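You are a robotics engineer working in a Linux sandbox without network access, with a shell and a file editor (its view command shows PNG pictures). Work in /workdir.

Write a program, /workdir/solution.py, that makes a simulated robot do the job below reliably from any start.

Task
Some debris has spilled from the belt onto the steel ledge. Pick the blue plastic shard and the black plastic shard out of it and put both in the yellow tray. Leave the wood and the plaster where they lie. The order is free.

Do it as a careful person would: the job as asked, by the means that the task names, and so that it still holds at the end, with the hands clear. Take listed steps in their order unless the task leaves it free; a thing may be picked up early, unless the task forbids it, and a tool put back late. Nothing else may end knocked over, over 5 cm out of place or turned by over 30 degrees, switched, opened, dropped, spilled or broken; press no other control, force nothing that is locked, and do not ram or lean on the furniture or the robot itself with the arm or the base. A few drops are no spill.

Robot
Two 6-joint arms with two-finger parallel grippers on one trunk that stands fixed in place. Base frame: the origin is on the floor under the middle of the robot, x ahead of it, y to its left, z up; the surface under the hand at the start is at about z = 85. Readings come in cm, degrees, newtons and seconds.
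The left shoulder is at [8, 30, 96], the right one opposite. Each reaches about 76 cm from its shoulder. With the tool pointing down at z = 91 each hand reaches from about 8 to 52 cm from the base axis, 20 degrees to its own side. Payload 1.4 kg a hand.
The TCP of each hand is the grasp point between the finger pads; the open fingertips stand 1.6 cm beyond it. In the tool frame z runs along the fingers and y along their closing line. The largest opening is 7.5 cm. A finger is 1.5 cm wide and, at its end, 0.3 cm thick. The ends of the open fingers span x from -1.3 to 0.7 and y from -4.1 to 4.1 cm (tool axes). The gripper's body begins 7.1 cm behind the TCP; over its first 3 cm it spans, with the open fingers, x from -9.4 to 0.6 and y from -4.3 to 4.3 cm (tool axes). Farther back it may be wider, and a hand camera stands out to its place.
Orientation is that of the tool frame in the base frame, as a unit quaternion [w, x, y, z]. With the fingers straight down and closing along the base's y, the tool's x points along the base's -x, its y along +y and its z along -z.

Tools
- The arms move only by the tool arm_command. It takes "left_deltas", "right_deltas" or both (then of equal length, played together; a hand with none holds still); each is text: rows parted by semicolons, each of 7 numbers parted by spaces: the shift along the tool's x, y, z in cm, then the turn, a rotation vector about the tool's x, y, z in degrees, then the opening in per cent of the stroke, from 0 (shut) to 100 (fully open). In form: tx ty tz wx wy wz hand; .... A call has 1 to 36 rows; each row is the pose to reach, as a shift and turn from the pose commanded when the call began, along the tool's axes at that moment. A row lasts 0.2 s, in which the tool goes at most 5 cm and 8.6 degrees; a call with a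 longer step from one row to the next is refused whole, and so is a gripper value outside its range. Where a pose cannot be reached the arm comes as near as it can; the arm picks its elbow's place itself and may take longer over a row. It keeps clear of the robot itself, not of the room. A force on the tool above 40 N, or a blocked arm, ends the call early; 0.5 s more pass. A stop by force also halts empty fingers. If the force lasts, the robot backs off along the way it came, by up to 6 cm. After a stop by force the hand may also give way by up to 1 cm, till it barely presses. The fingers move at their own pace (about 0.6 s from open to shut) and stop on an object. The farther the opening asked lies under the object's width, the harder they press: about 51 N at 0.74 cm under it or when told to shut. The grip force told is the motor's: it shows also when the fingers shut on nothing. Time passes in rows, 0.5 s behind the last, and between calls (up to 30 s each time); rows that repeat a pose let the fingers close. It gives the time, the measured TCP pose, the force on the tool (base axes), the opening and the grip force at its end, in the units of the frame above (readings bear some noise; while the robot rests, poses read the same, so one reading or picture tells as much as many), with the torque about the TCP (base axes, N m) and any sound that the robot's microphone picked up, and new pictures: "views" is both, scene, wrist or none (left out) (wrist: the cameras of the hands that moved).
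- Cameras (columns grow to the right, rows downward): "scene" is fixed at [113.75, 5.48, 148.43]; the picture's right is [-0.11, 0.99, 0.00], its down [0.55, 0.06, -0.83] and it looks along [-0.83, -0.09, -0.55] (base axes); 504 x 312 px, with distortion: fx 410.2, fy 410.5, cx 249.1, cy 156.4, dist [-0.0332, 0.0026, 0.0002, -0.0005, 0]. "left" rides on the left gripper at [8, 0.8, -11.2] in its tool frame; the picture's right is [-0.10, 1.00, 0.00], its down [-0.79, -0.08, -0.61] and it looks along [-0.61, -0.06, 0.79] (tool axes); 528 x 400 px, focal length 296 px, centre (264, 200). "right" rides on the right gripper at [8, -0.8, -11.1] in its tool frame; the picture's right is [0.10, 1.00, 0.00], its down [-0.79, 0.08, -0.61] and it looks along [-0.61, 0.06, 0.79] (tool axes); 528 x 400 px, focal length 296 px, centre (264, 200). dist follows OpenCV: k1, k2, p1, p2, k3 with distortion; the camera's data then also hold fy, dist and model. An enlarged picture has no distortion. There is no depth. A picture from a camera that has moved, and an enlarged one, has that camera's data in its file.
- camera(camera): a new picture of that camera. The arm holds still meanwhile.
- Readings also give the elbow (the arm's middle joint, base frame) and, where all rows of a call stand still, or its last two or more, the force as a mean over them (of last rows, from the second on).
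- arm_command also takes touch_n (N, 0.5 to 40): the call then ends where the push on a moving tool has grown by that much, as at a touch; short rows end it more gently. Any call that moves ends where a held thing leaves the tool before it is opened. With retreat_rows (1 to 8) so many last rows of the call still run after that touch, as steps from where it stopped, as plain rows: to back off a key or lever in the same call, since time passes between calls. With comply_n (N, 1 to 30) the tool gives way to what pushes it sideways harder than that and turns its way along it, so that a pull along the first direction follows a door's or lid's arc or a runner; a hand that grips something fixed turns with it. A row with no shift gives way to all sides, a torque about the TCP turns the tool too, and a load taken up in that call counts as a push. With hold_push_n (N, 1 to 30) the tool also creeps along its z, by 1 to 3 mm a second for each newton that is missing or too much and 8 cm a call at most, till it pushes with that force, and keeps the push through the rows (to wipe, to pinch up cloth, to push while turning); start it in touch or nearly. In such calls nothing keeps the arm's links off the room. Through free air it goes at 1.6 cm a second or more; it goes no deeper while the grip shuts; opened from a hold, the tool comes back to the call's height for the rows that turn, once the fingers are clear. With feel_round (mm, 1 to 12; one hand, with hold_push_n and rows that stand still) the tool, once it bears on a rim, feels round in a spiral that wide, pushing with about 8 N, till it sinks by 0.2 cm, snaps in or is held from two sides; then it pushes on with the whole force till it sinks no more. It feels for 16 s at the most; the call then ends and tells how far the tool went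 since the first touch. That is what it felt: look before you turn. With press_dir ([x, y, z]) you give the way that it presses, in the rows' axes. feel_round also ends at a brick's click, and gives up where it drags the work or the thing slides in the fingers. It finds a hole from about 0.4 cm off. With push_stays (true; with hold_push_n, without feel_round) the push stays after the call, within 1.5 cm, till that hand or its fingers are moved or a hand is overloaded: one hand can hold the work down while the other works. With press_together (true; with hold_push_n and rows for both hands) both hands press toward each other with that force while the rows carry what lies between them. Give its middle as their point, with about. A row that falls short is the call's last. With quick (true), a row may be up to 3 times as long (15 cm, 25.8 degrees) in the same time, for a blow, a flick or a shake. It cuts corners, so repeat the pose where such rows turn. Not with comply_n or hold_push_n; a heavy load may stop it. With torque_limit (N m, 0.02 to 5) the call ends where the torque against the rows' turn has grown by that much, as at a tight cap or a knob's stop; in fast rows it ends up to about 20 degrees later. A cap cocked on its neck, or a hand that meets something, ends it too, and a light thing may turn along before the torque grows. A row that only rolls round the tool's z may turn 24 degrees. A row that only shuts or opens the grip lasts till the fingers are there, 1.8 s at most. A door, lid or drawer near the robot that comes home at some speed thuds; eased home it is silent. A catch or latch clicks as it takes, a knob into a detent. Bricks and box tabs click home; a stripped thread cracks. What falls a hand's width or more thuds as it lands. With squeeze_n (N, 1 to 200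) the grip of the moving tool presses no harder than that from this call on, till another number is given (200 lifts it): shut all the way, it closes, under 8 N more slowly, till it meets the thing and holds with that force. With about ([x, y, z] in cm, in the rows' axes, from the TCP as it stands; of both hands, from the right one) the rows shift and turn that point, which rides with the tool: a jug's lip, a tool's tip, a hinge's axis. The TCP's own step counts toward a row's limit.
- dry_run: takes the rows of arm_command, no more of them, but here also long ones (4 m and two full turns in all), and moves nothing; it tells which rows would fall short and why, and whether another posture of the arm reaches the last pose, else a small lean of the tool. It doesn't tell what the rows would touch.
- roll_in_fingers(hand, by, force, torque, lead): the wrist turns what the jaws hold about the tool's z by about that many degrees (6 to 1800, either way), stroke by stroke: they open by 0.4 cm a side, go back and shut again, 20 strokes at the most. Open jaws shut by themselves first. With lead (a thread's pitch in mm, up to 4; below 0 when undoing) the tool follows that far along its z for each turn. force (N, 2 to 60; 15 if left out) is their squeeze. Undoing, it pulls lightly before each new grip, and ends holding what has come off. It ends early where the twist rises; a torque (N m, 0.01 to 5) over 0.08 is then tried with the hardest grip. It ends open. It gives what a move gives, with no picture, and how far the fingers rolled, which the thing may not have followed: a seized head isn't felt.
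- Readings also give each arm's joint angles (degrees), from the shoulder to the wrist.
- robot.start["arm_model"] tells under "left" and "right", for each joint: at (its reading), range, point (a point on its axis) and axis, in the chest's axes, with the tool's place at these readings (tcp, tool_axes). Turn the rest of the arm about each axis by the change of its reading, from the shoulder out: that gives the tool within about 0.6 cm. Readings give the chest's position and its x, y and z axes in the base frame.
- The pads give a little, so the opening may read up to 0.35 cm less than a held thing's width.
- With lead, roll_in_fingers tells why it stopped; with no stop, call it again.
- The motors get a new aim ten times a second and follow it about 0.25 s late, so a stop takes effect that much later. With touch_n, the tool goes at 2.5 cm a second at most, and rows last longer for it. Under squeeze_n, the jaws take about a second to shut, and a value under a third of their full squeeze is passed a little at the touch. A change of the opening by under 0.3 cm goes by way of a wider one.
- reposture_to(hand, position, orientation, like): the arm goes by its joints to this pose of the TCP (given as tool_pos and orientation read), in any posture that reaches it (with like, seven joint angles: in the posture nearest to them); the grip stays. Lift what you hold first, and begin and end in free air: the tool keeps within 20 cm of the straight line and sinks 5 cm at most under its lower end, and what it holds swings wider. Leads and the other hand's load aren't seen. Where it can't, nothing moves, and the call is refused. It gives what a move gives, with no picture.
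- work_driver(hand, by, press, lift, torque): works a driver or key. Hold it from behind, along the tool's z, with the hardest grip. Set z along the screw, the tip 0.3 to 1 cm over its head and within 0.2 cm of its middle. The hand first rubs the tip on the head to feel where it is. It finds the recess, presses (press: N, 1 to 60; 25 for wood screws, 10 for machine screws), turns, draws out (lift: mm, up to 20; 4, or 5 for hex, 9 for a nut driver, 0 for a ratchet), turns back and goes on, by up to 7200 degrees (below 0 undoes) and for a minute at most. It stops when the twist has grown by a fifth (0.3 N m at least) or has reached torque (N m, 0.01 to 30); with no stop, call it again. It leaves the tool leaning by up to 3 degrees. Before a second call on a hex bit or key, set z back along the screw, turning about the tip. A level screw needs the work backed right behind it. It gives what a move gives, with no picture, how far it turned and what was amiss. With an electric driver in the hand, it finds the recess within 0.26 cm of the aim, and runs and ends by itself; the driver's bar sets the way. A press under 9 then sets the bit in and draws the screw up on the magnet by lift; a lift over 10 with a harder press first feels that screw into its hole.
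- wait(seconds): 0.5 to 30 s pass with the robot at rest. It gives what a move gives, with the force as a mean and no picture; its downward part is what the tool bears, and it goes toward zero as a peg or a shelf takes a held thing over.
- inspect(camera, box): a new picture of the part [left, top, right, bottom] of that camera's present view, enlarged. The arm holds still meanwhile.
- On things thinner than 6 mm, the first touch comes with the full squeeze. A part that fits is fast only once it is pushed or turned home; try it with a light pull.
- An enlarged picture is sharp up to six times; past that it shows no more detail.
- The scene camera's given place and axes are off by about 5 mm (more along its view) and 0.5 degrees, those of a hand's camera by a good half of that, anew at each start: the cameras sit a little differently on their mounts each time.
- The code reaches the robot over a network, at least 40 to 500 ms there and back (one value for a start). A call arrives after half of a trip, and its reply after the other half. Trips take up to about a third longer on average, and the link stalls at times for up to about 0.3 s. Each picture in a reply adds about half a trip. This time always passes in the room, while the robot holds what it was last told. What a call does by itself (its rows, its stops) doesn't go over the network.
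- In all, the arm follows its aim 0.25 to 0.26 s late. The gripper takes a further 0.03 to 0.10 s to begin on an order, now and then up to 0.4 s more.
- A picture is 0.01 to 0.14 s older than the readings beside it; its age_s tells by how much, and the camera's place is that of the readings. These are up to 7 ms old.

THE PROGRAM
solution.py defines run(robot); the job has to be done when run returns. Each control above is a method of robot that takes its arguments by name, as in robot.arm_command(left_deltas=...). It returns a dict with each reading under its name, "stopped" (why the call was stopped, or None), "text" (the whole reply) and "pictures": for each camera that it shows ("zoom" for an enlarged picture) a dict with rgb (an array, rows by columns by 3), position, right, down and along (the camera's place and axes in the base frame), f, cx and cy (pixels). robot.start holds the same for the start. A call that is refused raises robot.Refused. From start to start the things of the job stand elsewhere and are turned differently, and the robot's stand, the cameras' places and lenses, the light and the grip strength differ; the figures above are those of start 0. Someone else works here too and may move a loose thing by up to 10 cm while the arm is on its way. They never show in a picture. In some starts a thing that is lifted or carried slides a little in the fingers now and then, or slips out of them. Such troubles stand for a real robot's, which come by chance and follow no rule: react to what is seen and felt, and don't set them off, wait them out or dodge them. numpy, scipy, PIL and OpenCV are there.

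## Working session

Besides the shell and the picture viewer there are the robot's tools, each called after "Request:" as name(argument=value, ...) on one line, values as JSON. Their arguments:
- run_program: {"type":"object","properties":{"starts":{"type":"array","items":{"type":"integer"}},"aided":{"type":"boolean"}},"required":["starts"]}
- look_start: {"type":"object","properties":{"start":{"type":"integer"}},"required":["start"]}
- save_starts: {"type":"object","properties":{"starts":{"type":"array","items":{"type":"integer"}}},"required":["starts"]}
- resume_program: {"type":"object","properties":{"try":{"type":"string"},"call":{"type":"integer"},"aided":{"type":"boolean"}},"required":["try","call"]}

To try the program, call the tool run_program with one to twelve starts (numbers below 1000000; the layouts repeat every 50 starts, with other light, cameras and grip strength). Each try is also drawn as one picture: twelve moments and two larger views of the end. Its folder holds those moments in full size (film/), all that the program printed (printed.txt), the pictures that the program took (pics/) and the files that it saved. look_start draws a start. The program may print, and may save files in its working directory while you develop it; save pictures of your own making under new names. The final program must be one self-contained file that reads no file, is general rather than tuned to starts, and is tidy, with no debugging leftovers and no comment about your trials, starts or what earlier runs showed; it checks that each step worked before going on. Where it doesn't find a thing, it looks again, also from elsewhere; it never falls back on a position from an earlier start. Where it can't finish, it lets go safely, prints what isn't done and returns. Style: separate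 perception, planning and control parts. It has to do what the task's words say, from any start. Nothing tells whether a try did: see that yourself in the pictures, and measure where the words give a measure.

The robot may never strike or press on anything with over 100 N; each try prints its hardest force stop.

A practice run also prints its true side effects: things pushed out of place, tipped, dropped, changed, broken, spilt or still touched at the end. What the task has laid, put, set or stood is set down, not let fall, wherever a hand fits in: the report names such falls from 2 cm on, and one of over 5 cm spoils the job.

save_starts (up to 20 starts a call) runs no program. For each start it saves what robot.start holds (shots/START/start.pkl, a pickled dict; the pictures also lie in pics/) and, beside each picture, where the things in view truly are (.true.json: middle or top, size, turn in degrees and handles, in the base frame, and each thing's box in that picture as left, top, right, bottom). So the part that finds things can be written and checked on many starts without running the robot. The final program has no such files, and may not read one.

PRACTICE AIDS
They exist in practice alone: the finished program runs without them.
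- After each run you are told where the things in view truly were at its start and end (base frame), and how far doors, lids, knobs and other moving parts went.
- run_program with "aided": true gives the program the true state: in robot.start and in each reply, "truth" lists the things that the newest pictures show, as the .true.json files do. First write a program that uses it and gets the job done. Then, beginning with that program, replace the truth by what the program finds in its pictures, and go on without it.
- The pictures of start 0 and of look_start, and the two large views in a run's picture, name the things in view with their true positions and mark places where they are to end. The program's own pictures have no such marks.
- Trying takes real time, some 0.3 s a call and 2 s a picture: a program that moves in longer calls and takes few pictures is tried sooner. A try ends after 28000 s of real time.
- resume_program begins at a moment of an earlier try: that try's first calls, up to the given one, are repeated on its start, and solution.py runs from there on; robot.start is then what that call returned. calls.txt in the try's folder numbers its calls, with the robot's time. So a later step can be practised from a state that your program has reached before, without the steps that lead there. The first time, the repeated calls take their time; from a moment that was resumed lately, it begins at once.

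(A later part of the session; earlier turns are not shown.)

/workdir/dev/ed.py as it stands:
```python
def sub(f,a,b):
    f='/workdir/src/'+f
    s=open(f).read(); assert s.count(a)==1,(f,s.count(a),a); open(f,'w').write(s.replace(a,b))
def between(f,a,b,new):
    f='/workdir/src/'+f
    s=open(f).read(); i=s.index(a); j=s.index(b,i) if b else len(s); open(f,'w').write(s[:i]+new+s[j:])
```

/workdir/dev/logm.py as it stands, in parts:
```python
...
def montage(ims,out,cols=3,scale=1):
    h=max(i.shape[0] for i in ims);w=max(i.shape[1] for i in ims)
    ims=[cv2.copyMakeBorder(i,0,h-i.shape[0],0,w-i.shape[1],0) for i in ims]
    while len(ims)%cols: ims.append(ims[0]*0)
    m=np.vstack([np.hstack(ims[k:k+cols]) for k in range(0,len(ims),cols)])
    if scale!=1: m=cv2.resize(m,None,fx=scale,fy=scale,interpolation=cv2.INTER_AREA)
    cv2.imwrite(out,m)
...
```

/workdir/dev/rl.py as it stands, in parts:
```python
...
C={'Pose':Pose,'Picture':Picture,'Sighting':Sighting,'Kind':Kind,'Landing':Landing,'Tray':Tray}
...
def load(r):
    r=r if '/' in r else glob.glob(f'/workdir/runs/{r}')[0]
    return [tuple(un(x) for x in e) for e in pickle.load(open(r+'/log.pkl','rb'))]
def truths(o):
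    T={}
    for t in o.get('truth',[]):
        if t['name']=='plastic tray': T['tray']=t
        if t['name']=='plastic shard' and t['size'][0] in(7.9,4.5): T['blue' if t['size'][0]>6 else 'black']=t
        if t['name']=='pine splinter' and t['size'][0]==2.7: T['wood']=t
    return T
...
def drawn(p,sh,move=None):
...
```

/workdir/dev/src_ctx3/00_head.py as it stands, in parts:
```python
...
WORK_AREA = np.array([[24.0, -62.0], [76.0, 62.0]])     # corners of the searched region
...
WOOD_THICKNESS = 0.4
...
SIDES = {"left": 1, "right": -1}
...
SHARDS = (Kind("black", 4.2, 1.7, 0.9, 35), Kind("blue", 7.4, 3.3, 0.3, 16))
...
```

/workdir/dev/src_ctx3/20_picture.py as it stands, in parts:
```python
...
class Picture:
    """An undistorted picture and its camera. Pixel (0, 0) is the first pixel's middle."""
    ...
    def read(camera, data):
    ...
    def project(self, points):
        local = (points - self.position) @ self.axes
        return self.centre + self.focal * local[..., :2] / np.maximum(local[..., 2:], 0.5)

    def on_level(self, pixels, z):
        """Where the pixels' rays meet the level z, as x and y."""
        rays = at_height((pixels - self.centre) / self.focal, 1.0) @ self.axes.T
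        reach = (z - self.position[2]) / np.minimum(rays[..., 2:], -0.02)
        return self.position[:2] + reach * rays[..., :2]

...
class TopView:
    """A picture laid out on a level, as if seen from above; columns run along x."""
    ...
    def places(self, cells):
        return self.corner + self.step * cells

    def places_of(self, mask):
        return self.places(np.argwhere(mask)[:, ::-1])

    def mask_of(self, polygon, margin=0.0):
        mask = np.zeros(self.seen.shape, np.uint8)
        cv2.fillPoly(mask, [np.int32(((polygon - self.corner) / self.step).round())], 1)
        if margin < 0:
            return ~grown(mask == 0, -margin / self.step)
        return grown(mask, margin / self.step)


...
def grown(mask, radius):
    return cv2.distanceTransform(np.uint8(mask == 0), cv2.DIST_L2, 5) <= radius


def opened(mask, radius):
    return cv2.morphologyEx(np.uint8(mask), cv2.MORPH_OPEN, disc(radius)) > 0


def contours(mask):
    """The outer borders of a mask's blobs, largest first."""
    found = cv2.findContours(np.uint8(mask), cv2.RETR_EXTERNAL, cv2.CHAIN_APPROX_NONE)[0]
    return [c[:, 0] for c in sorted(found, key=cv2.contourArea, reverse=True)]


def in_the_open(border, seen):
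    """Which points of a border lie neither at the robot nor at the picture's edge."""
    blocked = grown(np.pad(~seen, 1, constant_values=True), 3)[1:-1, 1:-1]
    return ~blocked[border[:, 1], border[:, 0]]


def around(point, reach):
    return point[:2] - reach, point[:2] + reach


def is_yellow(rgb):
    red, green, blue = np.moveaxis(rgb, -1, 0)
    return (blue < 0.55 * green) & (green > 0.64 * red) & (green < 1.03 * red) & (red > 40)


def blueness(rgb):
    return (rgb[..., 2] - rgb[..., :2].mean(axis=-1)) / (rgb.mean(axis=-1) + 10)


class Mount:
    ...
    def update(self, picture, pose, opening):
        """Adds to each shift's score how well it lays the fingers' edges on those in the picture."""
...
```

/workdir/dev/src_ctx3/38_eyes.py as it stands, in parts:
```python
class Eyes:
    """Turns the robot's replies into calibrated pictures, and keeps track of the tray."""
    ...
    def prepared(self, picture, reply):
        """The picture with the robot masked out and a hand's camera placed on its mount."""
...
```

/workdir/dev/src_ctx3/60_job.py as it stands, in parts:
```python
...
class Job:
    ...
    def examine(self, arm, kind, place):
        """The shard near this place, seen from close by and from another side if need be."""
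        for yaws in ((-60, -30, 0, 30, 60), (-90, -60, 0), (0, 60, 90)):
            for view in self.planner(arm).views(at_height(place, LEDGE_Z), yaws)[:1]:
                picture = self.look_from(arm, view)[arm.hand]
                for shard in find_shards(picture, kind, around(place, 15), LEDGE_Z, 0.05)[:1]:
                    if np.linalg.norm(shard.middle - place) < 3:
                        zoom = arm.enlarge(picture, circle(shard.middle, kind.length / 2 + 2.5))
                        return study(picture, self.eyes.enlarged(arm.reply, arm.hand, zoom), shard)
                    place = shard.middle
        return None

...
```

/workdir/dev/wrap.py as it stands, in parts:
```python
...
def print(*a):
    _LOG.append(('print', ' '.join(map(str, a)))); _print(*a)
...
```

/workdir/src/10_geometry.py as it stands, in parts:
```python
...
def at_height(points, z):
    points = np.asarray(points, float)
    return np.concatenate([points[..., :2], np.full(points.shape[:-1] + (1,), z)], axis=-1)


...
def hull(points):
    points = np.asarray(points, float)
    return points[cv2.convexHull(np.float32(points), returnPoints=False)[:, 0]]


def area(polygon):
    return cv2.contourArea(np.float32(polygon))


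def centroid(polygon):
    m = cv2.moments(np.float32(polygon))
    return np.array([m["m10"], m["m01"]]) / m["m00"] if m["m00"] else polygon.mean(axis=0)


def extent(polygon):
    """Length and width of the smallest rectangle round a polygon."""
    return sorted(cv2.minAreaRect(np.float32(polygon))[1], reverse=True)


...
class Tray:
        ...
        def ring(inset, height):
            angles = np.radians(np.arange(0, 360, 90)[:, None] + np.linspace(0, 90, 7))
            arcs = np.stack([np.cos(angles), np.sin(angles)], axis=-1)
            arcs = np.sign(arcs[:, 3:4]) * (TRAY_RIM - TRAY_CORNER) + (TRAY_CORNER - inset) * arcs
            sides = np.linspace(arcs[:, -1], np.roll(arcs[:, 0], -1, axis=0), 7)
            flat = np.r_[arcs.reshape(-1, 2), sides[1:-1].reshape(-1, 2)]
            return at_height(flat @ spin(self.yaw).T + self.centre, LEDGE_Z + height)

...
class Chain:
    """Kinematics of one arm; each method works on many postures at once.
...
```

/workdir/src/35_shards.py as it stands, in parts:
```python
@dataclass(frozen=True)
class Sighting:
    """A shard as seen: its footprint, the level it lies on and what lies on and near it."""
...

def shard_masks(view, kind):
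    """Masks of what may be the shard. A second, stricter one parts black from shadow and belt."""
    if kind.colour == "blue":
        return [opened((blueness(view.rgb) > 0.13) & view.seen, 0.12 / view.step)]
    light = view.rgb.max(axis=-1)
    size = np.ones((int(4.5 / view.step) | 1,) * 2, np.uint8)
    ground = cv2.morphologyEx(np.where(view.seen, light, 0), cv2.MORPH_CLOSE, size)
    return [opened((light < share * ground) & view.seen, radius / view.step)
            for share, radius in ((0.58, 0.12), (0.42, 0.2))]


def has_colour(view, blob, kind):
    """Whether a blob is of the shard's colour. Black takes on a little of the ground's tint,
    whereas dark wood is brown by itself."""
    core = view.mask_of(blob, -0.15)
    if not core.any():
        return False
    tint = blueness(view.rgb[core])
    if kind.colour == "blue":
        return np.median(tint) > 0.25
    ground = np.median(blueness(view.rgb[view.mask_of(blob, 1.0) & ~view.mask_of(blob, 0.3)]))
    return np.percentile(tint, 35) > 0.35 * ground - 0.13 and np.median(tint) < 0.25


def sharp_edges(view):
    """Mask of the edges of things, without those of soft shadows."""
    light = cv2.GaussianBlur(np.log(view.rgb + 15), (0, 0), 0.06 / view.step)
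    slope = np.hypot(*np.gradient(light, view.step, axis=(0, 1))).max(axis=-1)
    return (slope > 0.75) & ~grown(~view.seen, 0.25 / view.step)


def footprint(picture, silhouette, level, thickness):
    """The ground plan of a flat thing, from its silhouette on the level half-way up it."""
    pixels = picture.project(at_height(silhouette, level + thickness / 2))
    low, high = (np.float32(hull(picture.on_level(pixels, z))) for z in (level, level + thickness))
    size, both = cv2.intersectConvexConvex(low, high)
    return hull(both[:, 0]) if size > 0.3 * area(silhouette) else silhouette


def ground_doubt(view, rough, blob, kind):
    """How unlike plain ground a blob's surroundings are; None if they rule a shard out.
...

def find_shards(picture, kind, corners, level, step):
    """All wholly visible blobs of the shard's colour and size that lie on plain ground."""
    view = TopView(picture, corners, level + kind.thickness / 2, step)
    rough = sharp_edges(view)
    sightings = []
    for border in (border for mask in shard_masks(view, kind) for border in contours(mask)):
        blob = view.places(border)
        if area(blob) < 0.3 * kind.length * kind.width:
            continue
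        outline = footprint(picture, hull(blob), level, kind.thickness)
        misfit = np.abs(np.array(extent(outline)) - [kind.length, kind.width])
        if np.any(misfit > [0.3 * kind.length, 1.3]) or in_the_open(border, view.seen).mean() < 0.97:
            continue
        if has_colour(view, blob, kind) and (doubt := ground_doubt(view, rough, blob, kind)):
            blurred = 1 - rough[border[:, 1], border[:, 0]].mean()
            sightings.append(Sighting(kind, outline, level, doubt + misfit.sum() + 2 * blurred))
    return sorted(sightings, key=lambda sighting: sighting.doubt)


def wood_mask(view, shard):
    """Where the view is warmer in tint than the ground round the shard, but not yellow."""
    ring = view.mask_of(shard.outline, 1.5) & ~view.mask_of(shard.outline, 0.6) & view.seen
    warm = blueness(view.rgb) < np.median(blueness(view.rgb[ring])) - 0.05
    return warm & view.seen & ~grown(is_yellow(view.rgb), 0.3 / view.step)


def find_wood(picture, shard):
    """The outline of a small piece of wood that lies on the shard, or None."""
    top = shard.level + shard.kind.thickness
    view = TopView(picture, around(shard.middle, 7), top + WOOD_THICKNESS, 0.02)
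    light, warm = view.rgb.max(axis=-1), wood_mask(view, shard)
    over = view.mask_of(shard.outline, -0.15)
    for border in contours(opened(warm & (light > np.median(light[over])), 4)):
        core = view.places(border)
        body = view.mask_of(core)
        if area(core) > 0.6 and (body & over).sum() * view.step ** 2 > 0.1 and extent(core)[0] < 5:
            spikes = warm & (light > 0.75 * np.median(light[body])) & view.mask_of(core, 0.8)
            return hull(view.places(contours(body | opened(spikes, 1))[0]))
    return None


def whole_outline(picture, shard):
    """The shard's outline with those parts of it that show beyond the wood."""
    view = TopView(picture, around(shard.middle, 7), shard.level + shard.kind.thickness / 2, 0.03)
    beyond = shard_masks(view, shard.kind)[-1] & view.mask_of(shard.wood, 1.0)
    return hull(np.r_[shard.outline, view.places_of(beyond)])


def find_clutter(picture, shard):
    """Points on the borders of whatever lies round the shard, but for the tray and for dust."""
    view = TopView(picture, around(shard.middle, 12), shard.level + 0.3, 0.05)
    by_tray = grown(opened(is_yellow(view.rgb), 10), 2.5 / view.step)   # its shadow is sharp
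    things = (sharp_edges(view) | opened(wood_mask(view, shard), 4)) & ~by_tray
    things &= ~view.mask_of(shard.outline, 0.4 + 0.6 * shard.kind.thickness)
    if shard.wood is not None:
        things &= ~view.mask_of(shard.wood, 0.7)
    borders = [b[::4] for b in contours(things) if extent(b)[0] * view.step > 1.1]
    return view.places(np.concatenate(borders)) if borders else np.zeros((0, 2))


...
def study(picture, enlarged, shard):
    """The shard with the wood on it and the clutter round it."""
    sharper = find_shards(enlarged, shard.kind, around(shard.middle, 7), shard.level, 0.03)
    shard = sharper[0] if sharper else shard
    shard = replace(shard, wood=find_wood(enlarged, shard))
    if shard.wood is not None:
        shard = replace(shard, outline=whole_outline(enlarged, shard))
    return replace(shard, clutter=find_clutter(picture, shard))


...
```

View /workdir/dev/m1.png

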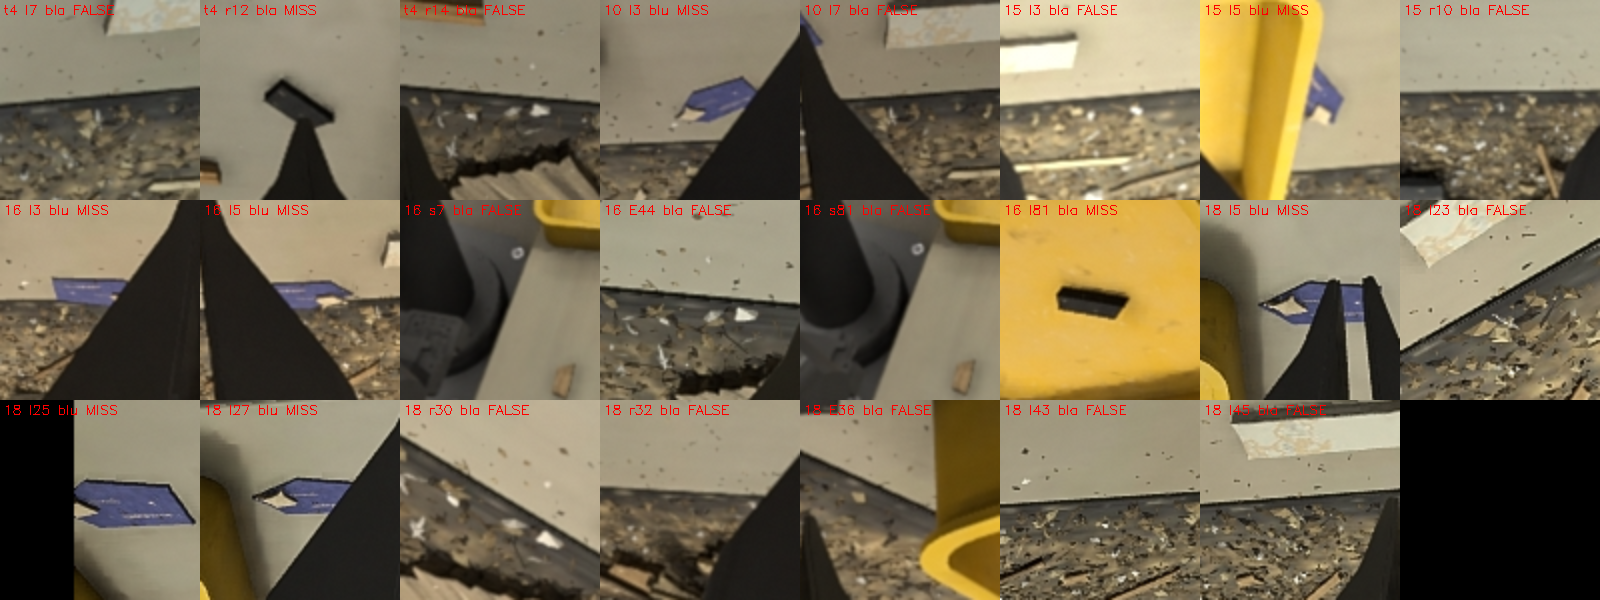

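```bash
cd /workdir && cat > dev/t15.py <<'E'
__name__='x'; exec(open('/workdir/dev/rl.py').read())
k=SHARDS[0]; R=[]
for f in sorted(glob.glob(f'/workdir/dev/set/*.pkl')):
    for n,where,d,T in pickle.load(open(f,'rb')):
        p=Picture(**d)
        if 'black' not in T or p.camera=='scene' and n>20: continue
        c=np.array(T['black']['centre']); ex='examine' in where and p.camera!='scene'
        view=TopView(p,around(p.on_level(np.array([264,100.]),85),15) if ex else WORK_AREA,85.45,.05 if ex else .1); rough=sharp_edges(view)
        for j,mask in enumerate(shard_masks(view,k)):
          for border in contours(mask):
            blob=view.places(border)
            if area(blob)<.3*k.length*k.width: continue
            o=footprint(p,hull(blob),85,.9); mis=np.abs(np.array(extent(o))-[k.length,k.width])
            if np.any(mis>[.3*k.length,1.3]) or in_the_open(border,view.seen).mean()<.97: continue
            if has_colour(view,blob,k) and (g:=ground_doubt(view,rough,blob,k)):
                light=view.rgb.max(-1); ring=view.mask_of(blob,.8)&~view.mask_of(blob,.3)&view.seen
                R.append((np.linalg.norm(centroid(o)-c[:2])<3,p.camera=='scene',j,area(blob)/area(hull(blob)),1-rough[border[:,1],border[:,0]].mean(),mis.sum(),g,np.median(light[view.mask_of(blob)])/np.percentile(light[ring],25)))
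R=np.array(R,float)
for good in(1,0):
  for sc in(0,1):
    r=R[(R[:,0]==good)&(R[:,1]==sc)]; print(good,sc,len(r)); print(np.percentile(r[:,3:],[0,5,50,95,100],axis=0).round(2))
E
python3 dev/t15.py
```

```text
1 0 75
[[0.94 0.   0.07 0.06 0.24]
 [0.95 0.   0.1  0.08 0.25]
 [0.96 0.   0.38 0.43 0.32]
 [0.98 0.02 0.9  1.85 0.35]
 [0.99 0.05 1.55 1.88 0.36]]
1 1 72
[[0.94 0.   0.3  0.05 0.31]
 [0.95 0.   0.33 0.05 0.36]
 [0.96 0.   0.72 0.09 0.37]
 [0.97 0.03 1.25 0.44 0.4 ]
 [0.97 0.05 1.27 0.52 0.41]]
0 0 32
[[0.41 0.09 0.2  1.19 0.6 ]
 [0.6  0.22 0.49 1.38 0.68]
 [0.79 0.36 1.01 2.17 0.77]
 [0.86 0.6  1.73 2.38 0.82]
 [0.92 0.88 2.27 2.54 0.86]]
0 1 1
[[0.79 0.06 1.7  1.74 0.36]
 [0.79 0.06 1.7  1.74 0.36]
 [0.79 0.06 1.7  1.74 0.36]
 [0.79 0.06 1.7  1.74 0.36]
 [0.79 0.06 1.7  1.74 0.36]]
```

```bash
cd /workdir && python3 - <<'E'
exec(open('dev/ed.py').read())
between('35_shards.py','def find_shards(','def wood_mask(','''def find_shards(picture, kind, corners, level, step):
    """Blobs of the shard's colour and size that lie on plain ground, the least doubtful first.

    Blue is so rare here that a glimpse of it counts too.
    """
    view = TopView(picture, corners, level + kind.thickness / 2, step)
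    rough = sharp_edges(view)
    sightings = []
    for border in (border for mask in shard_masks(view, kind) for border in contours(mask)):
        blob = view.places(border)
        if not 0.15 < area(blob) / (kind.length * kind.width) < 5:
            continue
        outline = footprint(picture, hull(blob), level, kind.thickness)
        misfit = np.abs(np.array(extent(outline)) - [kind.length, kind.width])
        whole = (np.all(misfit < [0.3 * kind.length, 1.3])
                 and in_the_open(border, view.seen).mean() > 0.97)
        crisp = area(blob) > 0.88 * area(hull(blob)) and rough[tuple(border.T[::-1])].mean() > 0.8
        if not (kind.colour == "blue" or whole and crisp) or not has_colour(view, blob, kind):
            continue
        if not whole:
            sightings.append(Sighting(kind, outline, level, GLIMPSE))
        elif (doubt := ground_doubt(view, rough, blob, kind)) is not None:
            sightings.append(Sighting(kind, outline, level, doubt + misfit.sum()))
    return sorted(sightings, key=lambda sighting: sighting.doubt)


''')
sub('35_shards.py','''@dataclass(frozen=True)
class Sighting:''','''GLIMPSE = 8.0           # the doubt of a shard that is seen only in part


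@dataclass(frozen=True)
class Sighting:''')
sub('35_shards.py','''    shard = sharper[0] if sharper else shard
''','''    shard = sharper[0] if sharper and sharper[0].doubt < GLIMPSE else shard
''')
sub('60_job.py','''                    if np.linalg.norm(shard.middle - place) < 3:''','''                    if shard.doubt < GLIMPSE and np.linalg.norm(shard.middle - place) < 3:''')
E
python3 dev/t14.py | grep -v "^  " | sed -e 's/ s[0-9]*:[0-9.]*//g'
```

```text
/008_start4 black  r10:0.4 r12:MISS r14:0.3 E16:0.9 E45:0.7 E102:0.8 E105:0.3
/008_start4 blue  l3:1.8 l5:1.0 l7:1.8 E49:2.0 E51:2.1 E53:2.1 E76:2.1 E78:2.1 E80:2.0 E105:0.8
013_start10 black  r10:0.2 r12:0.3 r14:0.3 E16:0.7MISS E41:0.5MISSMISSMISS E111:0.6MISS
013_start10 blue  l3:8.0 l5:8.0 E45:1.9 E65:0.8 E86:0.9 E114:0.3
013_start15 black  r10:1.0 r14:0.7 E16:0.9 E43:0.7MISSMISSMISSMISSMISSMISSMISSMISSMISS
013_start15 blue MISSMISS l5:8.0MISS l7:1.6MISSMISSMISSMISSMISSMISSMISSMISS E47:1.6MISS E68:1.5MISS E73:1.6MISS E78:1.3MISS E83:1.5MISS E88:1.5MISS E93:1.5MISS E98:1.7MISS E103:1.6MISS E108:1.7
013_start16 black  r10:0.5 r14:0.3MISS E16:0.8MISS E24:0.9MISS E44:0.4 E46:0.7MISS E73:0.6MISS l77:0.6MISSMISS l81:MISS r84:0.3 [r84 [ 65. -19.]:3.8]MISSMISS r88:0.8MISSMISSMISS
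013_start16 blue  l3:MISS l5:MISS l77:2.8 l79:2.9 E91:2.5 E120:2.5 E151:2.5
013_start18 black  E16:1.9 E18:2.0 E20:2.0 r30:2.0 r32:2.6 E36:1.9 E38:2.0 E40:1.9
013_start18 blue MISS l3:2.8MISS l5:MISS l7:2.1MISSMISSMISSMISSMISSMISS l23:1.4MISS l25:8.0MISS l27:8.0MISSMISSMISSMISSMISSMISSMISS
/013_start8 black  r10:0.6 r12:0.5 r14:0.6 [r14 [ 66. -19.]:3.5] E16:0.5 E41:1.1 E94:1.0
/013_start8 blue  l3:1.4 l5:1.5 l7:0.2 E45:0.9 E69:0.7 E98:0.9
```

```bash
cd /workdir && cat > dev/t15.py <<'E'
__name__='x'; exec(open('/workdir/dev/rl.py').read())
k=SHARDS[1]
for f,ns in (('013_start16',(3,5)),('013_start18',(3,5)),('013_start15',(3,))):
    for n,where,d,T in pickle.load(open(f'/workdir/dev/set/{f}.pkl','rb')):
        p=Picture(**d)
        if n in ns and p.camera!='right':
            view=TopView(p,WORK_AREA,85.15,.1)
            for b in contours(shard_masks(view,k)[0])[:3]:
                blob=view.places(b); core=view.mask_of(blob,-.15)
                print(f,n,p.camera,blob.mean(0).round(1),round(area(blob),1),np.round(extent(blob),1),np.median(blueness(view.rgb[core])).round(2) if core.any() else None,in_the_open(b,view.seen).mean().round(2),ground_doubt(view,sharp_edges(view),blob,k),T['blue']['centre'])
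E
python3 dev/t15.py
```

```text
013_start16 3 scene [62.9 29.2] 12.2 [5.3 3.1] 0.25 1.0 1.232524000744124 [64.3, 29.0, 85.1]
013_start16 3 left [63.3 28.1] 12.4 [5.3 3.1] 0.24 0.79 1.4898185785385305 [64.3, 29.0, 85.1]
013_start16 5 scene [63.5 28.9] 12.2 [5.4 3. ] 0.25 1.0 1.2260214686889557 [64.3, 29.0, 85.1]
013_start16 5 left [63.6 29.4] 10.0 [5.2 3.2] 0.24 0.75 1.6175271001408023 [64.3, 29.0, 85.1]
013_start18 3 scene [49.8 20.8] 12.2 [6.1 2.9] 0.25 1.0 0.3984545857197214 [49.2, 18.3, 85.1]
013_start18 3 left [50.4 20.3] 14.8 [5.7 3.3] 0.33 1.0 0.6401013794818147 [49.2, 18.3, 85.1]
013_start18 5 scene [49.6 20.3] 12.2 [6.1 2.9] 0.25 1.0 0.436064507832762 [49.2, 18.3, 85.1]
013_start18 5 left [48.8 18.5] 1.2 [1.6 1.1] 0.32 0.54 2.0537105250369114 [49.2, 18.3, 85.1]
013_start18 5 left [50.9 17.5] 0.4 [1.  0.6] 0.33 0.55 None [49.2, 18.3, 85.1]
013_start15 3 scene [55.8 35. ] 9.7 [6.  2.7] 0.2 1.0 1.3360011427787728 [56.6, 34.9, 85.1]
013_start15 3 left [54.1 33.3] 0.6 [1.4 0.6] 0.24 0.45 0.9996289791476791 [56.6, 34.9, 85.1]
```

```bash
cd /workdir && cat > dev/t15.py <<'E'
__name__='x'; exec(open('/workdir/dev/rl.py').read())
R=[]
def add(p,T,tag):
    if 'blue' not in T: return
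    c=np.array(T['blue']['centre']); view=TopView(p,around(c,9),85.15,.1)
    t=blueness(view.rgb); m=opened((t>0.08)&view.seen,2); C=contours(m)
    if not C or area(C[0])*.01<8: return
    blob=view.places(C[0]); ring=view.mask_of(blob,2)&~view.mask_of(blob,.8)&view.seen&~grown(is_yellow(view.rgb),4)
    big=TopView(p,WORK_AREA,85.15,.4); tb=blueness(big.rgb[big.seen&~is_yellow(big.rgb)])
    if ring.sum()>50: R.append((tag,np.median(t[view.mask_of(blob,-.15)]),np.median(t[ring]),*np.percentile(tb,[50,70,99])))
for s in range(20):
    o=pickle.load(open(f'/workdir/shots/{s}/start.pkl','rb')); T={}
    for f in glob.glob(f'/workdir/shots/{s}/pics/*.true.json'): T.update(truths({'truth':json.load(open(f))['things']}))
    eyes=Eyes({h:Chain(o,h) for h in SIDES})
    for c,d in o['pictures'].items(): add(eyes.prepared(Picture.read(c,d),o),T,f'{s}{c[0]}')
for f in sorted(glob.glob(f'/workdir/dev/set/*.pkl')):
    for n,where,d,T in pickle.load(open(f,'rb')):
        if d['camera']=='left' and n<70: add(Picture(**d),T,f[-6:-4]+'/'+str(n))
for r in R: print(r[0],np.round(r[1:],2),round(r[1]-r[2],2))
E
python3 dev/t15.py | column -c 200
```

```text
bash: column: command not found
Exception ignored on flushing sys.stdout:
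BrokenPipeError: [Errno 32] Broken pipe
```

```bash
cd /workdir && python3 dev/t15.py | paste - - -
```

```text
0s [ 0.25 -0.22 -0.19 -0.17 -0.1 ] 0.47	1s [ 0.23 -0.22 -0.2  -0.19 -0.07] 0.45	1l [ 0.33 -0.19 -0.19 -0.18  0.35] 0.52
2s [ 0.29 -0.19 -0.2  -0.19 -0.09] 0.47	3s [ 0.25 -0.21 -0.22 -0.19 -0.05] 0.46	4s [ 0.35 -0.13 -0.09 -0.08  0.03] 0.48
4l [ 0.38 -0.14 -0.15 -0.14  0.39] 0.52	5s [ 0.32 -0.16 -0.15 -0.14 -0.07] 0.48	6l [ 0.34 -0.19 -0.18 -0.17  0.35] 0.53
7s [ 0.3  -0.17 -0.17 -0.16 -0.08] 0.48	8s [ 0.29 -0.18 -0.15 -0.14 -0.05] 0.47	9s [ 0.24 -0.23 -0.22 -0.2  -0.08] 0.47
10s [ 0.28 -0.18 -0.18 -0.16 -0.08] 0.46	11s [ 0.27 -0.19 -0.21 -0.19 -0.06] 0.46	12s [ 0.29 -0.19 -0.18 -0.16 -0.04] 0.48
13s [ 0.27 -0.19 -0.19 -0.18 -0.08] 0.46	14s [ 0.3  -0.14 -0.15 -0.14 -0.07] 0.44	15s [ 0.19 -0.25 -0.26 -0.24 -0.07] 0.44
16s [ 0.24 -0.21 -0.22 -0.19 -0.04] 0.46	17s [ 0.22 -0.21 -0.22 -0.2  -0.09] 0.43	17l [ 0.33 -0.16 -0.15 -0.15  0.31] 0.49
18s [ 0.24 -0.23 -0.2  -0.19 -0.07] 0.47	19s [ 0.26 -0.17 -0.18 -0.17 -0.1 ] 0.43	19l [ 0.32 -0.18 -0.17 -0.16  0.33] 0.5
t4/3 [ 0.36 -0.12 -0.13 -0.12  0.21] 0.48	t4/5 [ 0.35 -0.14 -0.16 -0.14  0.19] 0.49	t4/7 [ 0.4  -0.11 -0.16 -0.14  0.34] 0.5
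t4/49 [ 0.39 -0.14 -0.16 -0.14  0.39] 0.53	t4/51 [ 0.39 -0.14 -0.16 -0.14  0.39] 0.53	t4/53 [ 0.39 -0.13 -0.15 -0.13  0.37] 0.52
10/3 [ 0.31 -0.18 -0.18 -0.17  0.01] 0.5	10/45 [ 0.35 -0.19 -0.21 -0.18  0.35] 0.54	10/65 [ 0.36 -0.19 -0.21 -0.18  0.36] 0.55
15/7 [ 0.27 -0.21 -0.22 -0.21  0.25] 0.48	15/47 [ 0.3  -0.21 -0.22 -0.22  0.31] 0.51	15/68 [ 0.28 -0.2  -0.22 -0.21  0.31] 0.48
16/3 [ 0.24 -0.24 -0.24 -0.22 -0.09] 0.48	16/5 [ 0.23 -0.26 -0.24 -0.23 -0.13] 0.49	18/3 [ 0.32 -0.17 -0.17 -0.16  0.01] 0.5
18/7 [ 0.35 -0.16 -0.18 -0.17  0.21] 0.51	18/23 [ 0.36 -0.16 -0.18 -0.16  0.16] 0.52	18/25 [ 0.33 -0.18 -0.17 -0.16  0.17] 0.51
18/27 [ 0.32 -0.18 -0.17 -0.16 -0.09] 0.5	t8/3 [ 0.38 -0.13 -0.14 -0.13  0.1 ] 0.51	t8/5 [ 0.37 -0.13 -0.14 -0.13  0.11] 0.5
t8/7 [ 0.39 -0.11 -0.15 -0.14  0.31] 0.51	t8/45 [ 0.37 -0.15 -0.18 -0.14  0.32] 0.52	t8/69 [ 0.39 -0.14 -0.15 -0.14  0.37] 0.54
```

```bash
cd /workdir && python3 - <<'E'
exec(open('dev/ed.py').read())
sub('35_shards.py','''def shard_masks(view, kind):''','''def blue_excess(view):
    """How much bluer than the ledge each place is, whatever the camera's colour cast."""
    tint = blueness(view.rgb)
    grey = tint[view.seen & (tint > -0.35) & (tint < 0)]
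    return tint - (np.median(grey) if len(grey) > 0.1 * view.seen.sum() else -0.2)


def shard_masks(view, kind):''')
sub('35_shards.py','(blueness(view.rgb) > 0.13)','(blue_excess(view) > 0.27)')
sub('35_shards.py','''    tint = blueness(view.rgb[core])
    if kind.colour == "blue":
        return np.median(tint) > 0.25
''','''    if kind.colour == "blue":
        return np.median(blue_excess(view)[core]) > 0.36
    tint = blueness(view.rgb[core])
''')
E
python3 dev/t14.py | grep -v "^  " | grep blue | cut -c1-420; python3 - <<'E'
__name__='x'; exec(open('/workdir/dev/rl.py').read())
ims=[]
for r in sorted(glob.glob('/workdir/runs/013*')):
    L=load(r); k=0
    for e in L:
        if e[0]=='study' and e[2].kind.colour=='blue' and k<3:
            k+=1; p,z,sh=e[1]; sh=find_shards(p,sh.kind,around(sh.middle,15),85,.05)[0]; sh=study(p,z,sh); ims.append(drawn(z,sh)); print(r[-7:],np.round(extent(sh.outline),1),None if sh.wood is None else np.round(extent(sh.wood),1),round(sh.doubt,1))
montage(ims[:15],'/workdir/dev/m1.png',3)
E
```

```text
/008_start4 blue  s3:2.5 l3:1.8 s5:2.5 l5:0.9 s7:2.5 l7:1.8 s10:2.7 s12:2.7 s14:2.5 s16:2.6 s45:2.7 s49:2.9 E49:2.1 s51:3.1 E51:2.1 s53:2.4 E53:2.0 s76:1.4 E76:2.1 s78:1.4 E78:2.1 s80:0.8 E80:2.0 s102:1.9 s105:2.6 E105:0.9
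013_start10 blue  s3:1.3 l3:8.0 s5:1.4 l5:8.0 s7:1.3 s10:1.3 s12:1.3 s14:1.2 s16:1.2 s41:1.1 s45:1.5 E45:1.7 s65:1.1 E65:0.8 s86:1.3 E86:0.9 s111:2.4 s114:2.5 E114:0.3
013_start15 blue  s3:2.3 s5:2.2 l5:8.0 s7:2.2 l7:0.7 s10:2.3 s12:2.3 s14:2.3 s16:2.3 s39:2.2 s41:2.3 s43:2.3 s47:2.4 E47:1.4 s68:2.3 E68:1.3 s73:2.4 E73:1.4 s78:2.4 E78:1.1 s83:2.4 E83:1.2 s88:2.4 E88:1.3 s93:2.4 E93:1.3 s98:2.4 E98:1.4 s103:2.4 E103:1.4 s108:2.4 E108:1.5
013_start16 blue  s3:3.1 l3:8.0 s5:3.0 l5:8.0 s7:3.1 s10:3.0 s12:3.0 s14:3.0 s16:3.0 s24:3.1 s44:3.1 s46:3.1 s73:3.0 s77:3.0 l77:2.4 s79:3.0 l79:2.1 s81:3.1 s84:2.9 s86:3.0 s88:3.0 s91:3.1 E91:2.3 s120:2.3 E120:2.5 s151:2.0 E151:2.3
013_start18 blue  s3:1.9 l3:2.7 s5:1.9 l5:MISS s7:1.9 l7:2.0 s10:1.9 s12:1.9 s14:1.9 s16:1.9 s18:2.0 s20:2.0 s23:1.8 l23:1.3 s25:1.9 l25:8.0 s27:2.0 l27:8.0 s30:1.9 s32:1.9 s34:2.0 s36:1.9 s38:1.9 s40:1.8 s43:2.1 s45:2.0
/013_start8 blue  s3:1.4 l3:1.4 s5:1.3 l5:1.5 s7:1.5 l7:0.2 s10:1.4 s12:1.4 s14:1.3 s16:1.4 s41:1.4 s45:1.9 E45:0.9 s69:1.3 E69:0.7 s94:2.4 s98:2.8 E98:0.9
start10 [7.7 3.4] [1.7 1.3] 1.3
start10 [7.8 3.3] None 1.1
start10 [7.8 3.3] None 1.2
start15 [7.6 3.3] [1.7 1.3] 1.3
start15 [7.6 3.3] None 1.4
start15 [7.4 3.3] None 1.1
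start16 [7.7 3.3] [1.8 1.3] 2.6
start16 [7.7 3.3] None 2.8
start16 [7.8 3.4] None 2.9
start18 [7.8 3.4] [1.8 1.4] 1.5
start18 [7.8 3.3] [1.9 1.4] 1.5
start18 [7.8 3.4] [1.9 1.4] 1.6
_start8 [7.8 3.4] [2.2 1.4] 1.1
_start8 [7.8 3.4] None 1.0
_start8 [7.9 3.4] None 1.2
```

View /workdir/dev/m1.png

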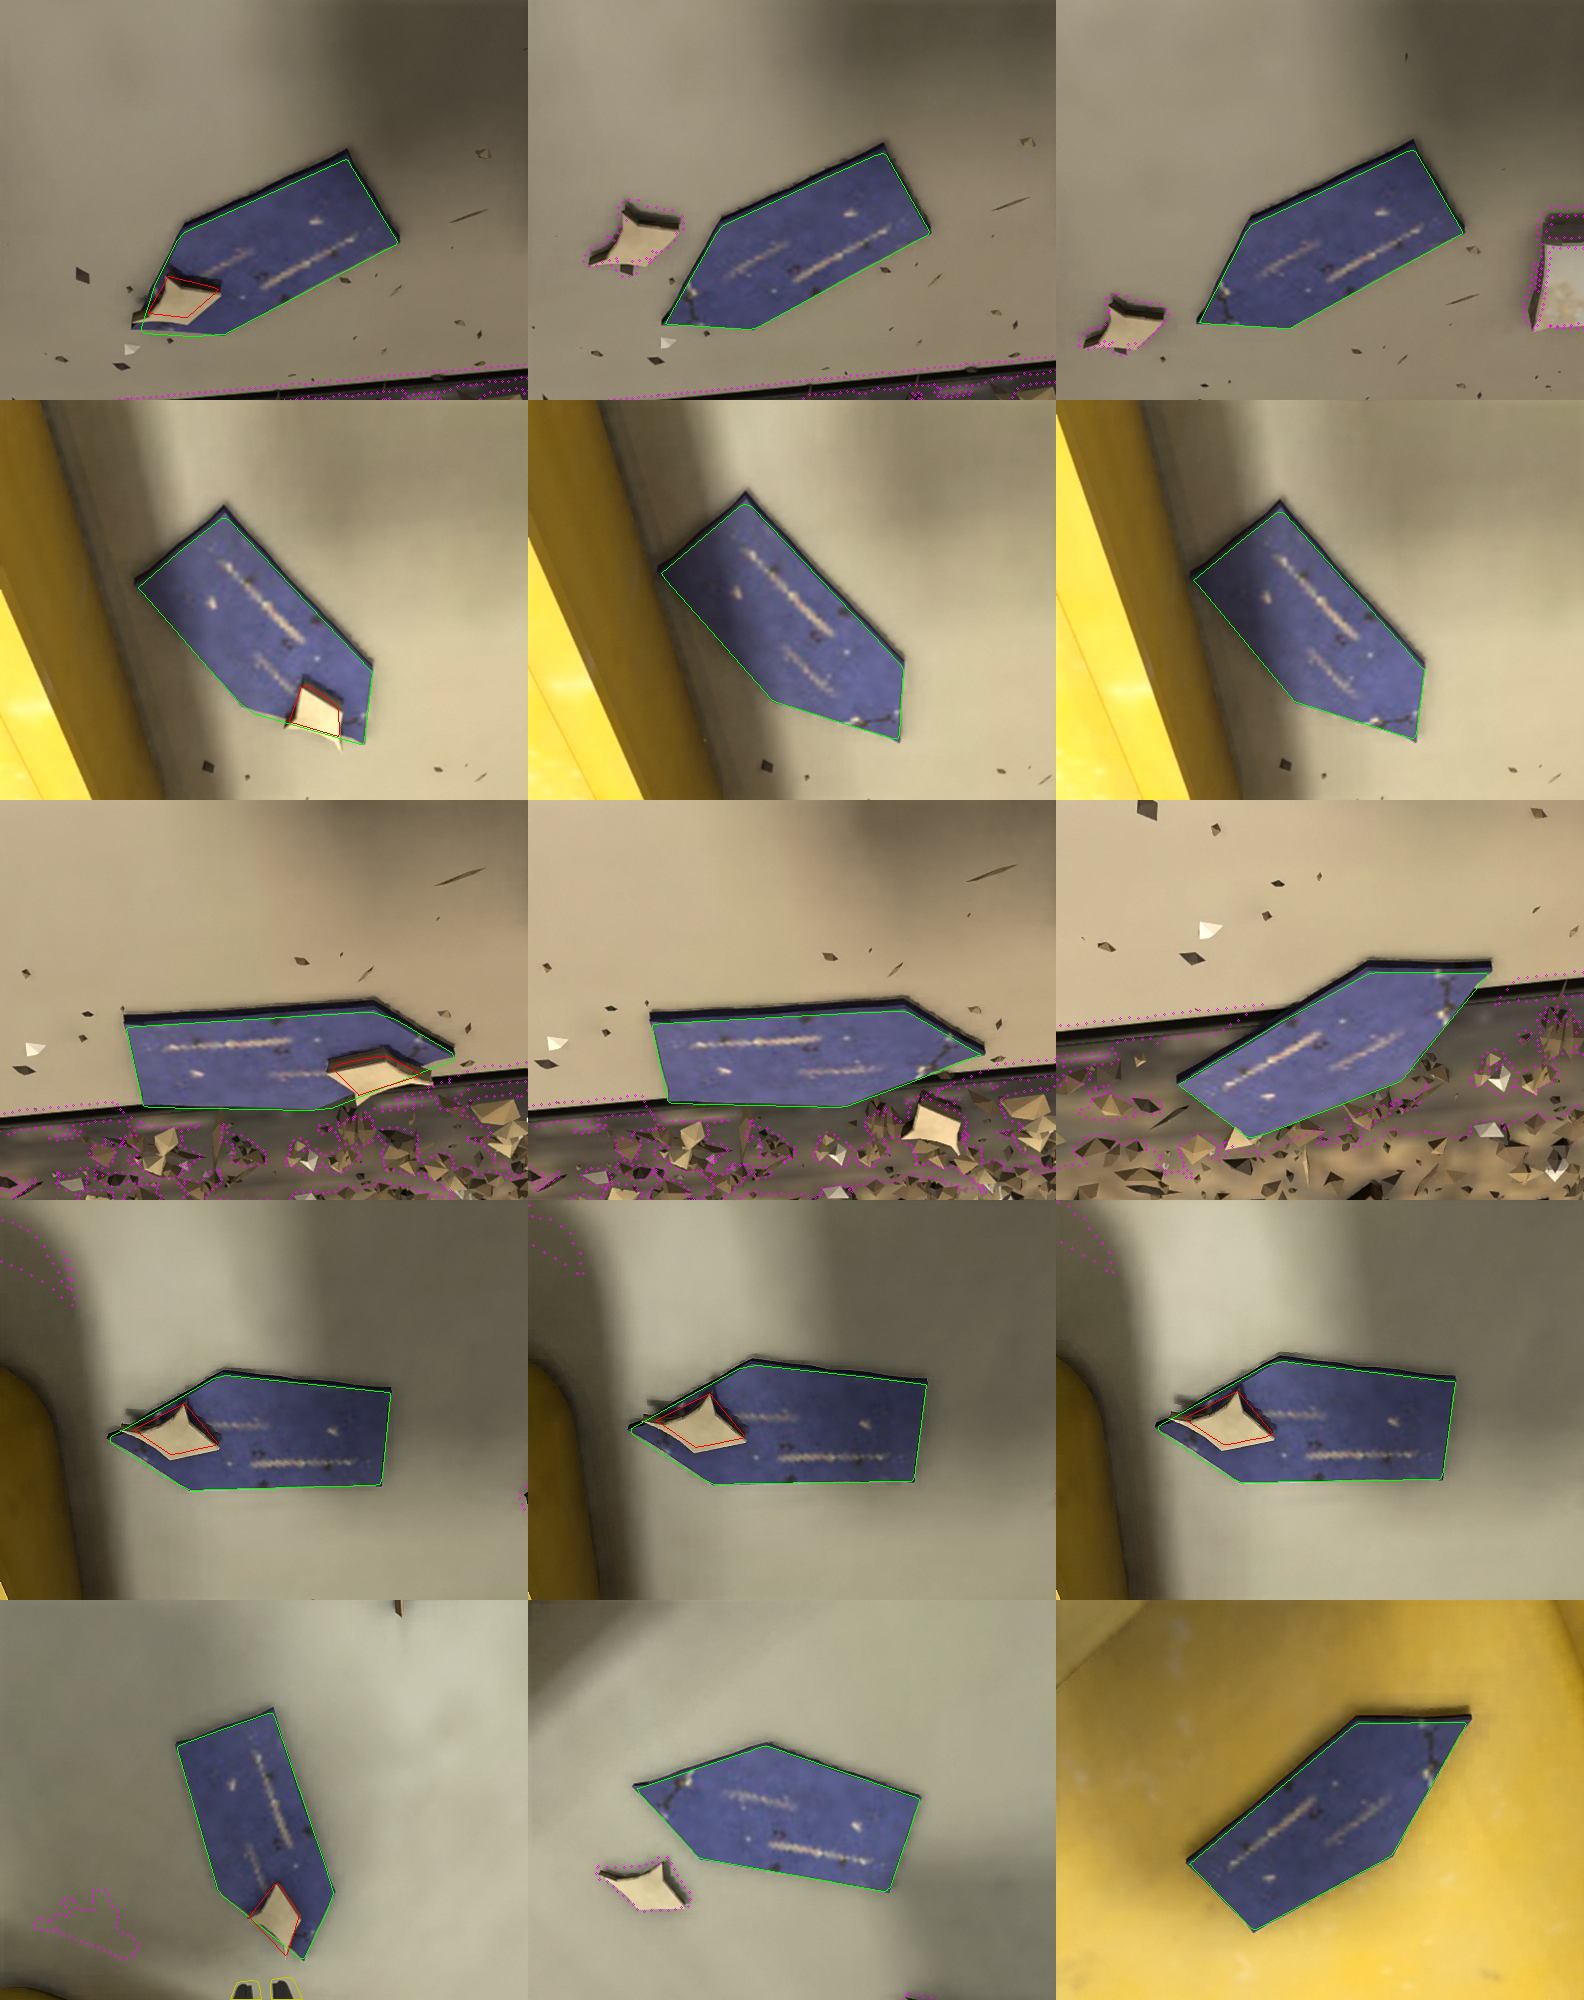

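```bash
cd /workdir && python3 - <<'E'
exec(open('dev/ed.py').read())
between('35_shards.py','def find_wood(','def find_clutter(','''def find_wood(picture, shard):
    """The outline of a small piece of wood that lies on the shard, or None."""
    top = shard.level + shard.kind.thickness
    view = TopView(picture, around(shard.middle, 7), top + WOOD_THICKNESS, 0.02)
    light, warm = view.rgb.max(axis=-1), wood_mask(view, shard)
    over = view.mask_of(shard.outline, -0.15)
    for border in contours(opened(warm & (light > np.median(light[over])), 4)):
        core = view.places(border)
        body = view.mask_of(core)
        if area(core) > 0.6 and (body & over).sum() * view.step ** 2 > 0.1 and extent(core)[0] < 5:
            blue = grown(blue_excess(view) > 0.27, 0.2 / view.step)     # thin parts blend with it
            spikes = (warm | blue & (blue_excess(view) < 0.1)) & view.mask_of(core, 0.8)
            spikes &= light > 0.7 * np.median(light[body])
            return hull(view.places(contours(body | opened(spikes, 1))[0]))
    return None


def whole_outline(picture, shard):
    """A blue shard's outline with those parts of it that show beyond what lies on it."""
    view = TopView(picture, around(shard.middle, 8), shard.level + shard.kind.thickness / 2, 0.03)
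    beyond = view.mask_of(shard.outline, 2.5) & ~view.mask_of(shard.outline, 0.25)
    return hull(np.r_[shard.outline, view.places_of(shard_masks(view, shard.kind)[0] & beyond)])


''')
sub('35_shards.py','''    shard = replace(shard, wood=find_wood(enlarged, shard))
    if shard.wood is not None:
        shard = replace(shard, outline=whole_outline(enlarged, shard))
''','''    if shard.kind.colour == "blue":
        shard = replace(shard, outline=whole_outline(enlarged, shard))
    shard = replace(shard, wood=find_wood(enlarged, shard))
''')
E
cat > dev/t16.py <<'E'
__name__='x'; exec(open('/workdir/dev/rl.py').read())
ims=[]
for r in sorted(sum((glob.glob(f'/workdir/runs/{a}*') for a in sys.argv[1:]),[])):
    L=load(r)
    for e in L:
        if e[0]=='study' and e[2].wood is not None:
            p,z,sh=e[1]; sh=find_shards(p,sh.kind,around(sh.middle,15),85,.05)[0]; sh=study(p,z,sh); v=TopView(z,around(centroid(sh.wood),2.6),sh.level+.7,0.013)
            im=np.uint8(np.clip(v.rgb[...,::-1]*1.3,0,255)); cv2.polylines(im,[np.int32((sh.wood-v.corner)/v.step)],True,(0,0,255),1)
            cv2.putText(im,r.split('/')[-1]+str(np.round(extent(sh.wood),1)),(5,20),0,.6,(0,255,255),2); ims.append(im[:398,:398].copy()); break
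montage(ims[:20],'/workdir/dev/m1.png',5)
E
python3 dev/t16.py 013
```

```text
(no output)
```

View /workdir/dev/m1.png

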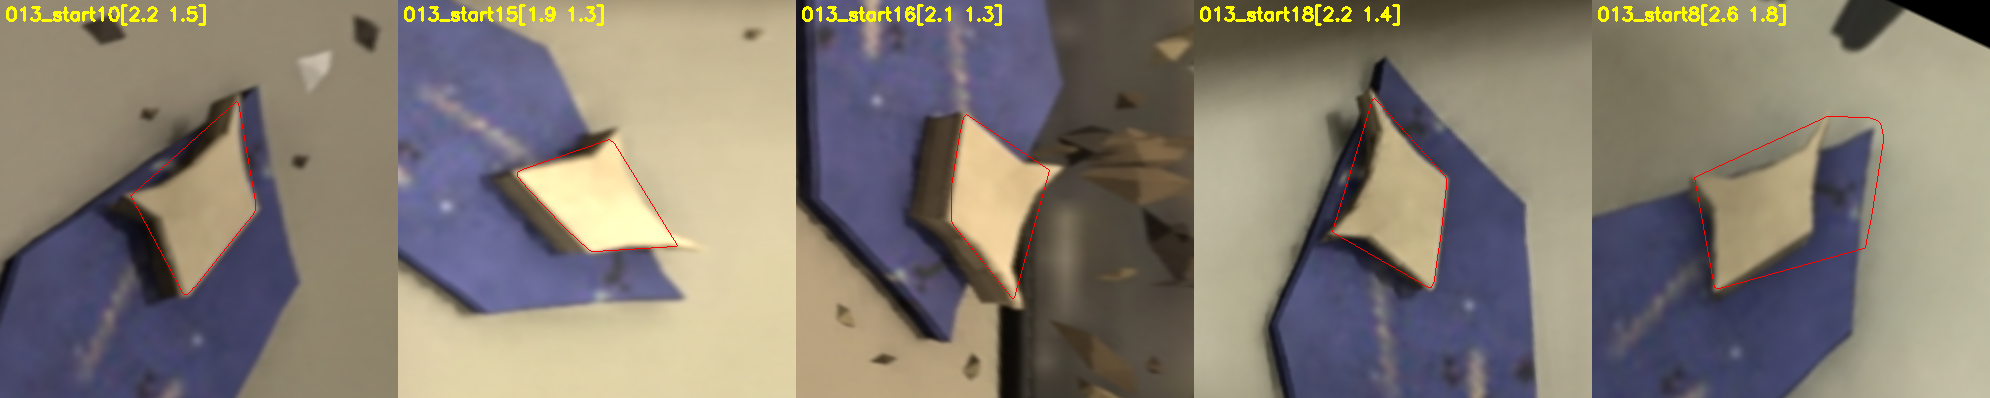

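```bash
cd /workdir && python3 - <<'E'
exec(open('dev/ed.py').read())
sub('35_shards.py','''    over = view.mask_of(shard.outline, -0.15)
    for border''','''    face = picture.on_level(picture.project(at_height(shard.outline, top)), top + WOOD_THICKNESS)
    over = view.mask_of(face, -0.1)
    for border''')
sub('35_shards.py','''            blue = grown(blue_excess(view) > 0.27, 0.2 / view.step)     # thin parts blend with it
            spikes = (warm | blue & (blue_excess(view) < 0.1)) & view.mask_of(core, 0.8)
''','''            spikes = warm | over & (blue_excess(view) < 0.1)    # thin parts blend with the shard
            spikes &= view.mask_of(core, 0.8) & (light > 0.7 * np.median(light[body]))
''')
sub('35_shards.py','''            spikes &= light > 0.7 * np.median(light[body])
''','')
E
python3 dev/t16.py 013
```

```text
(no output)
```

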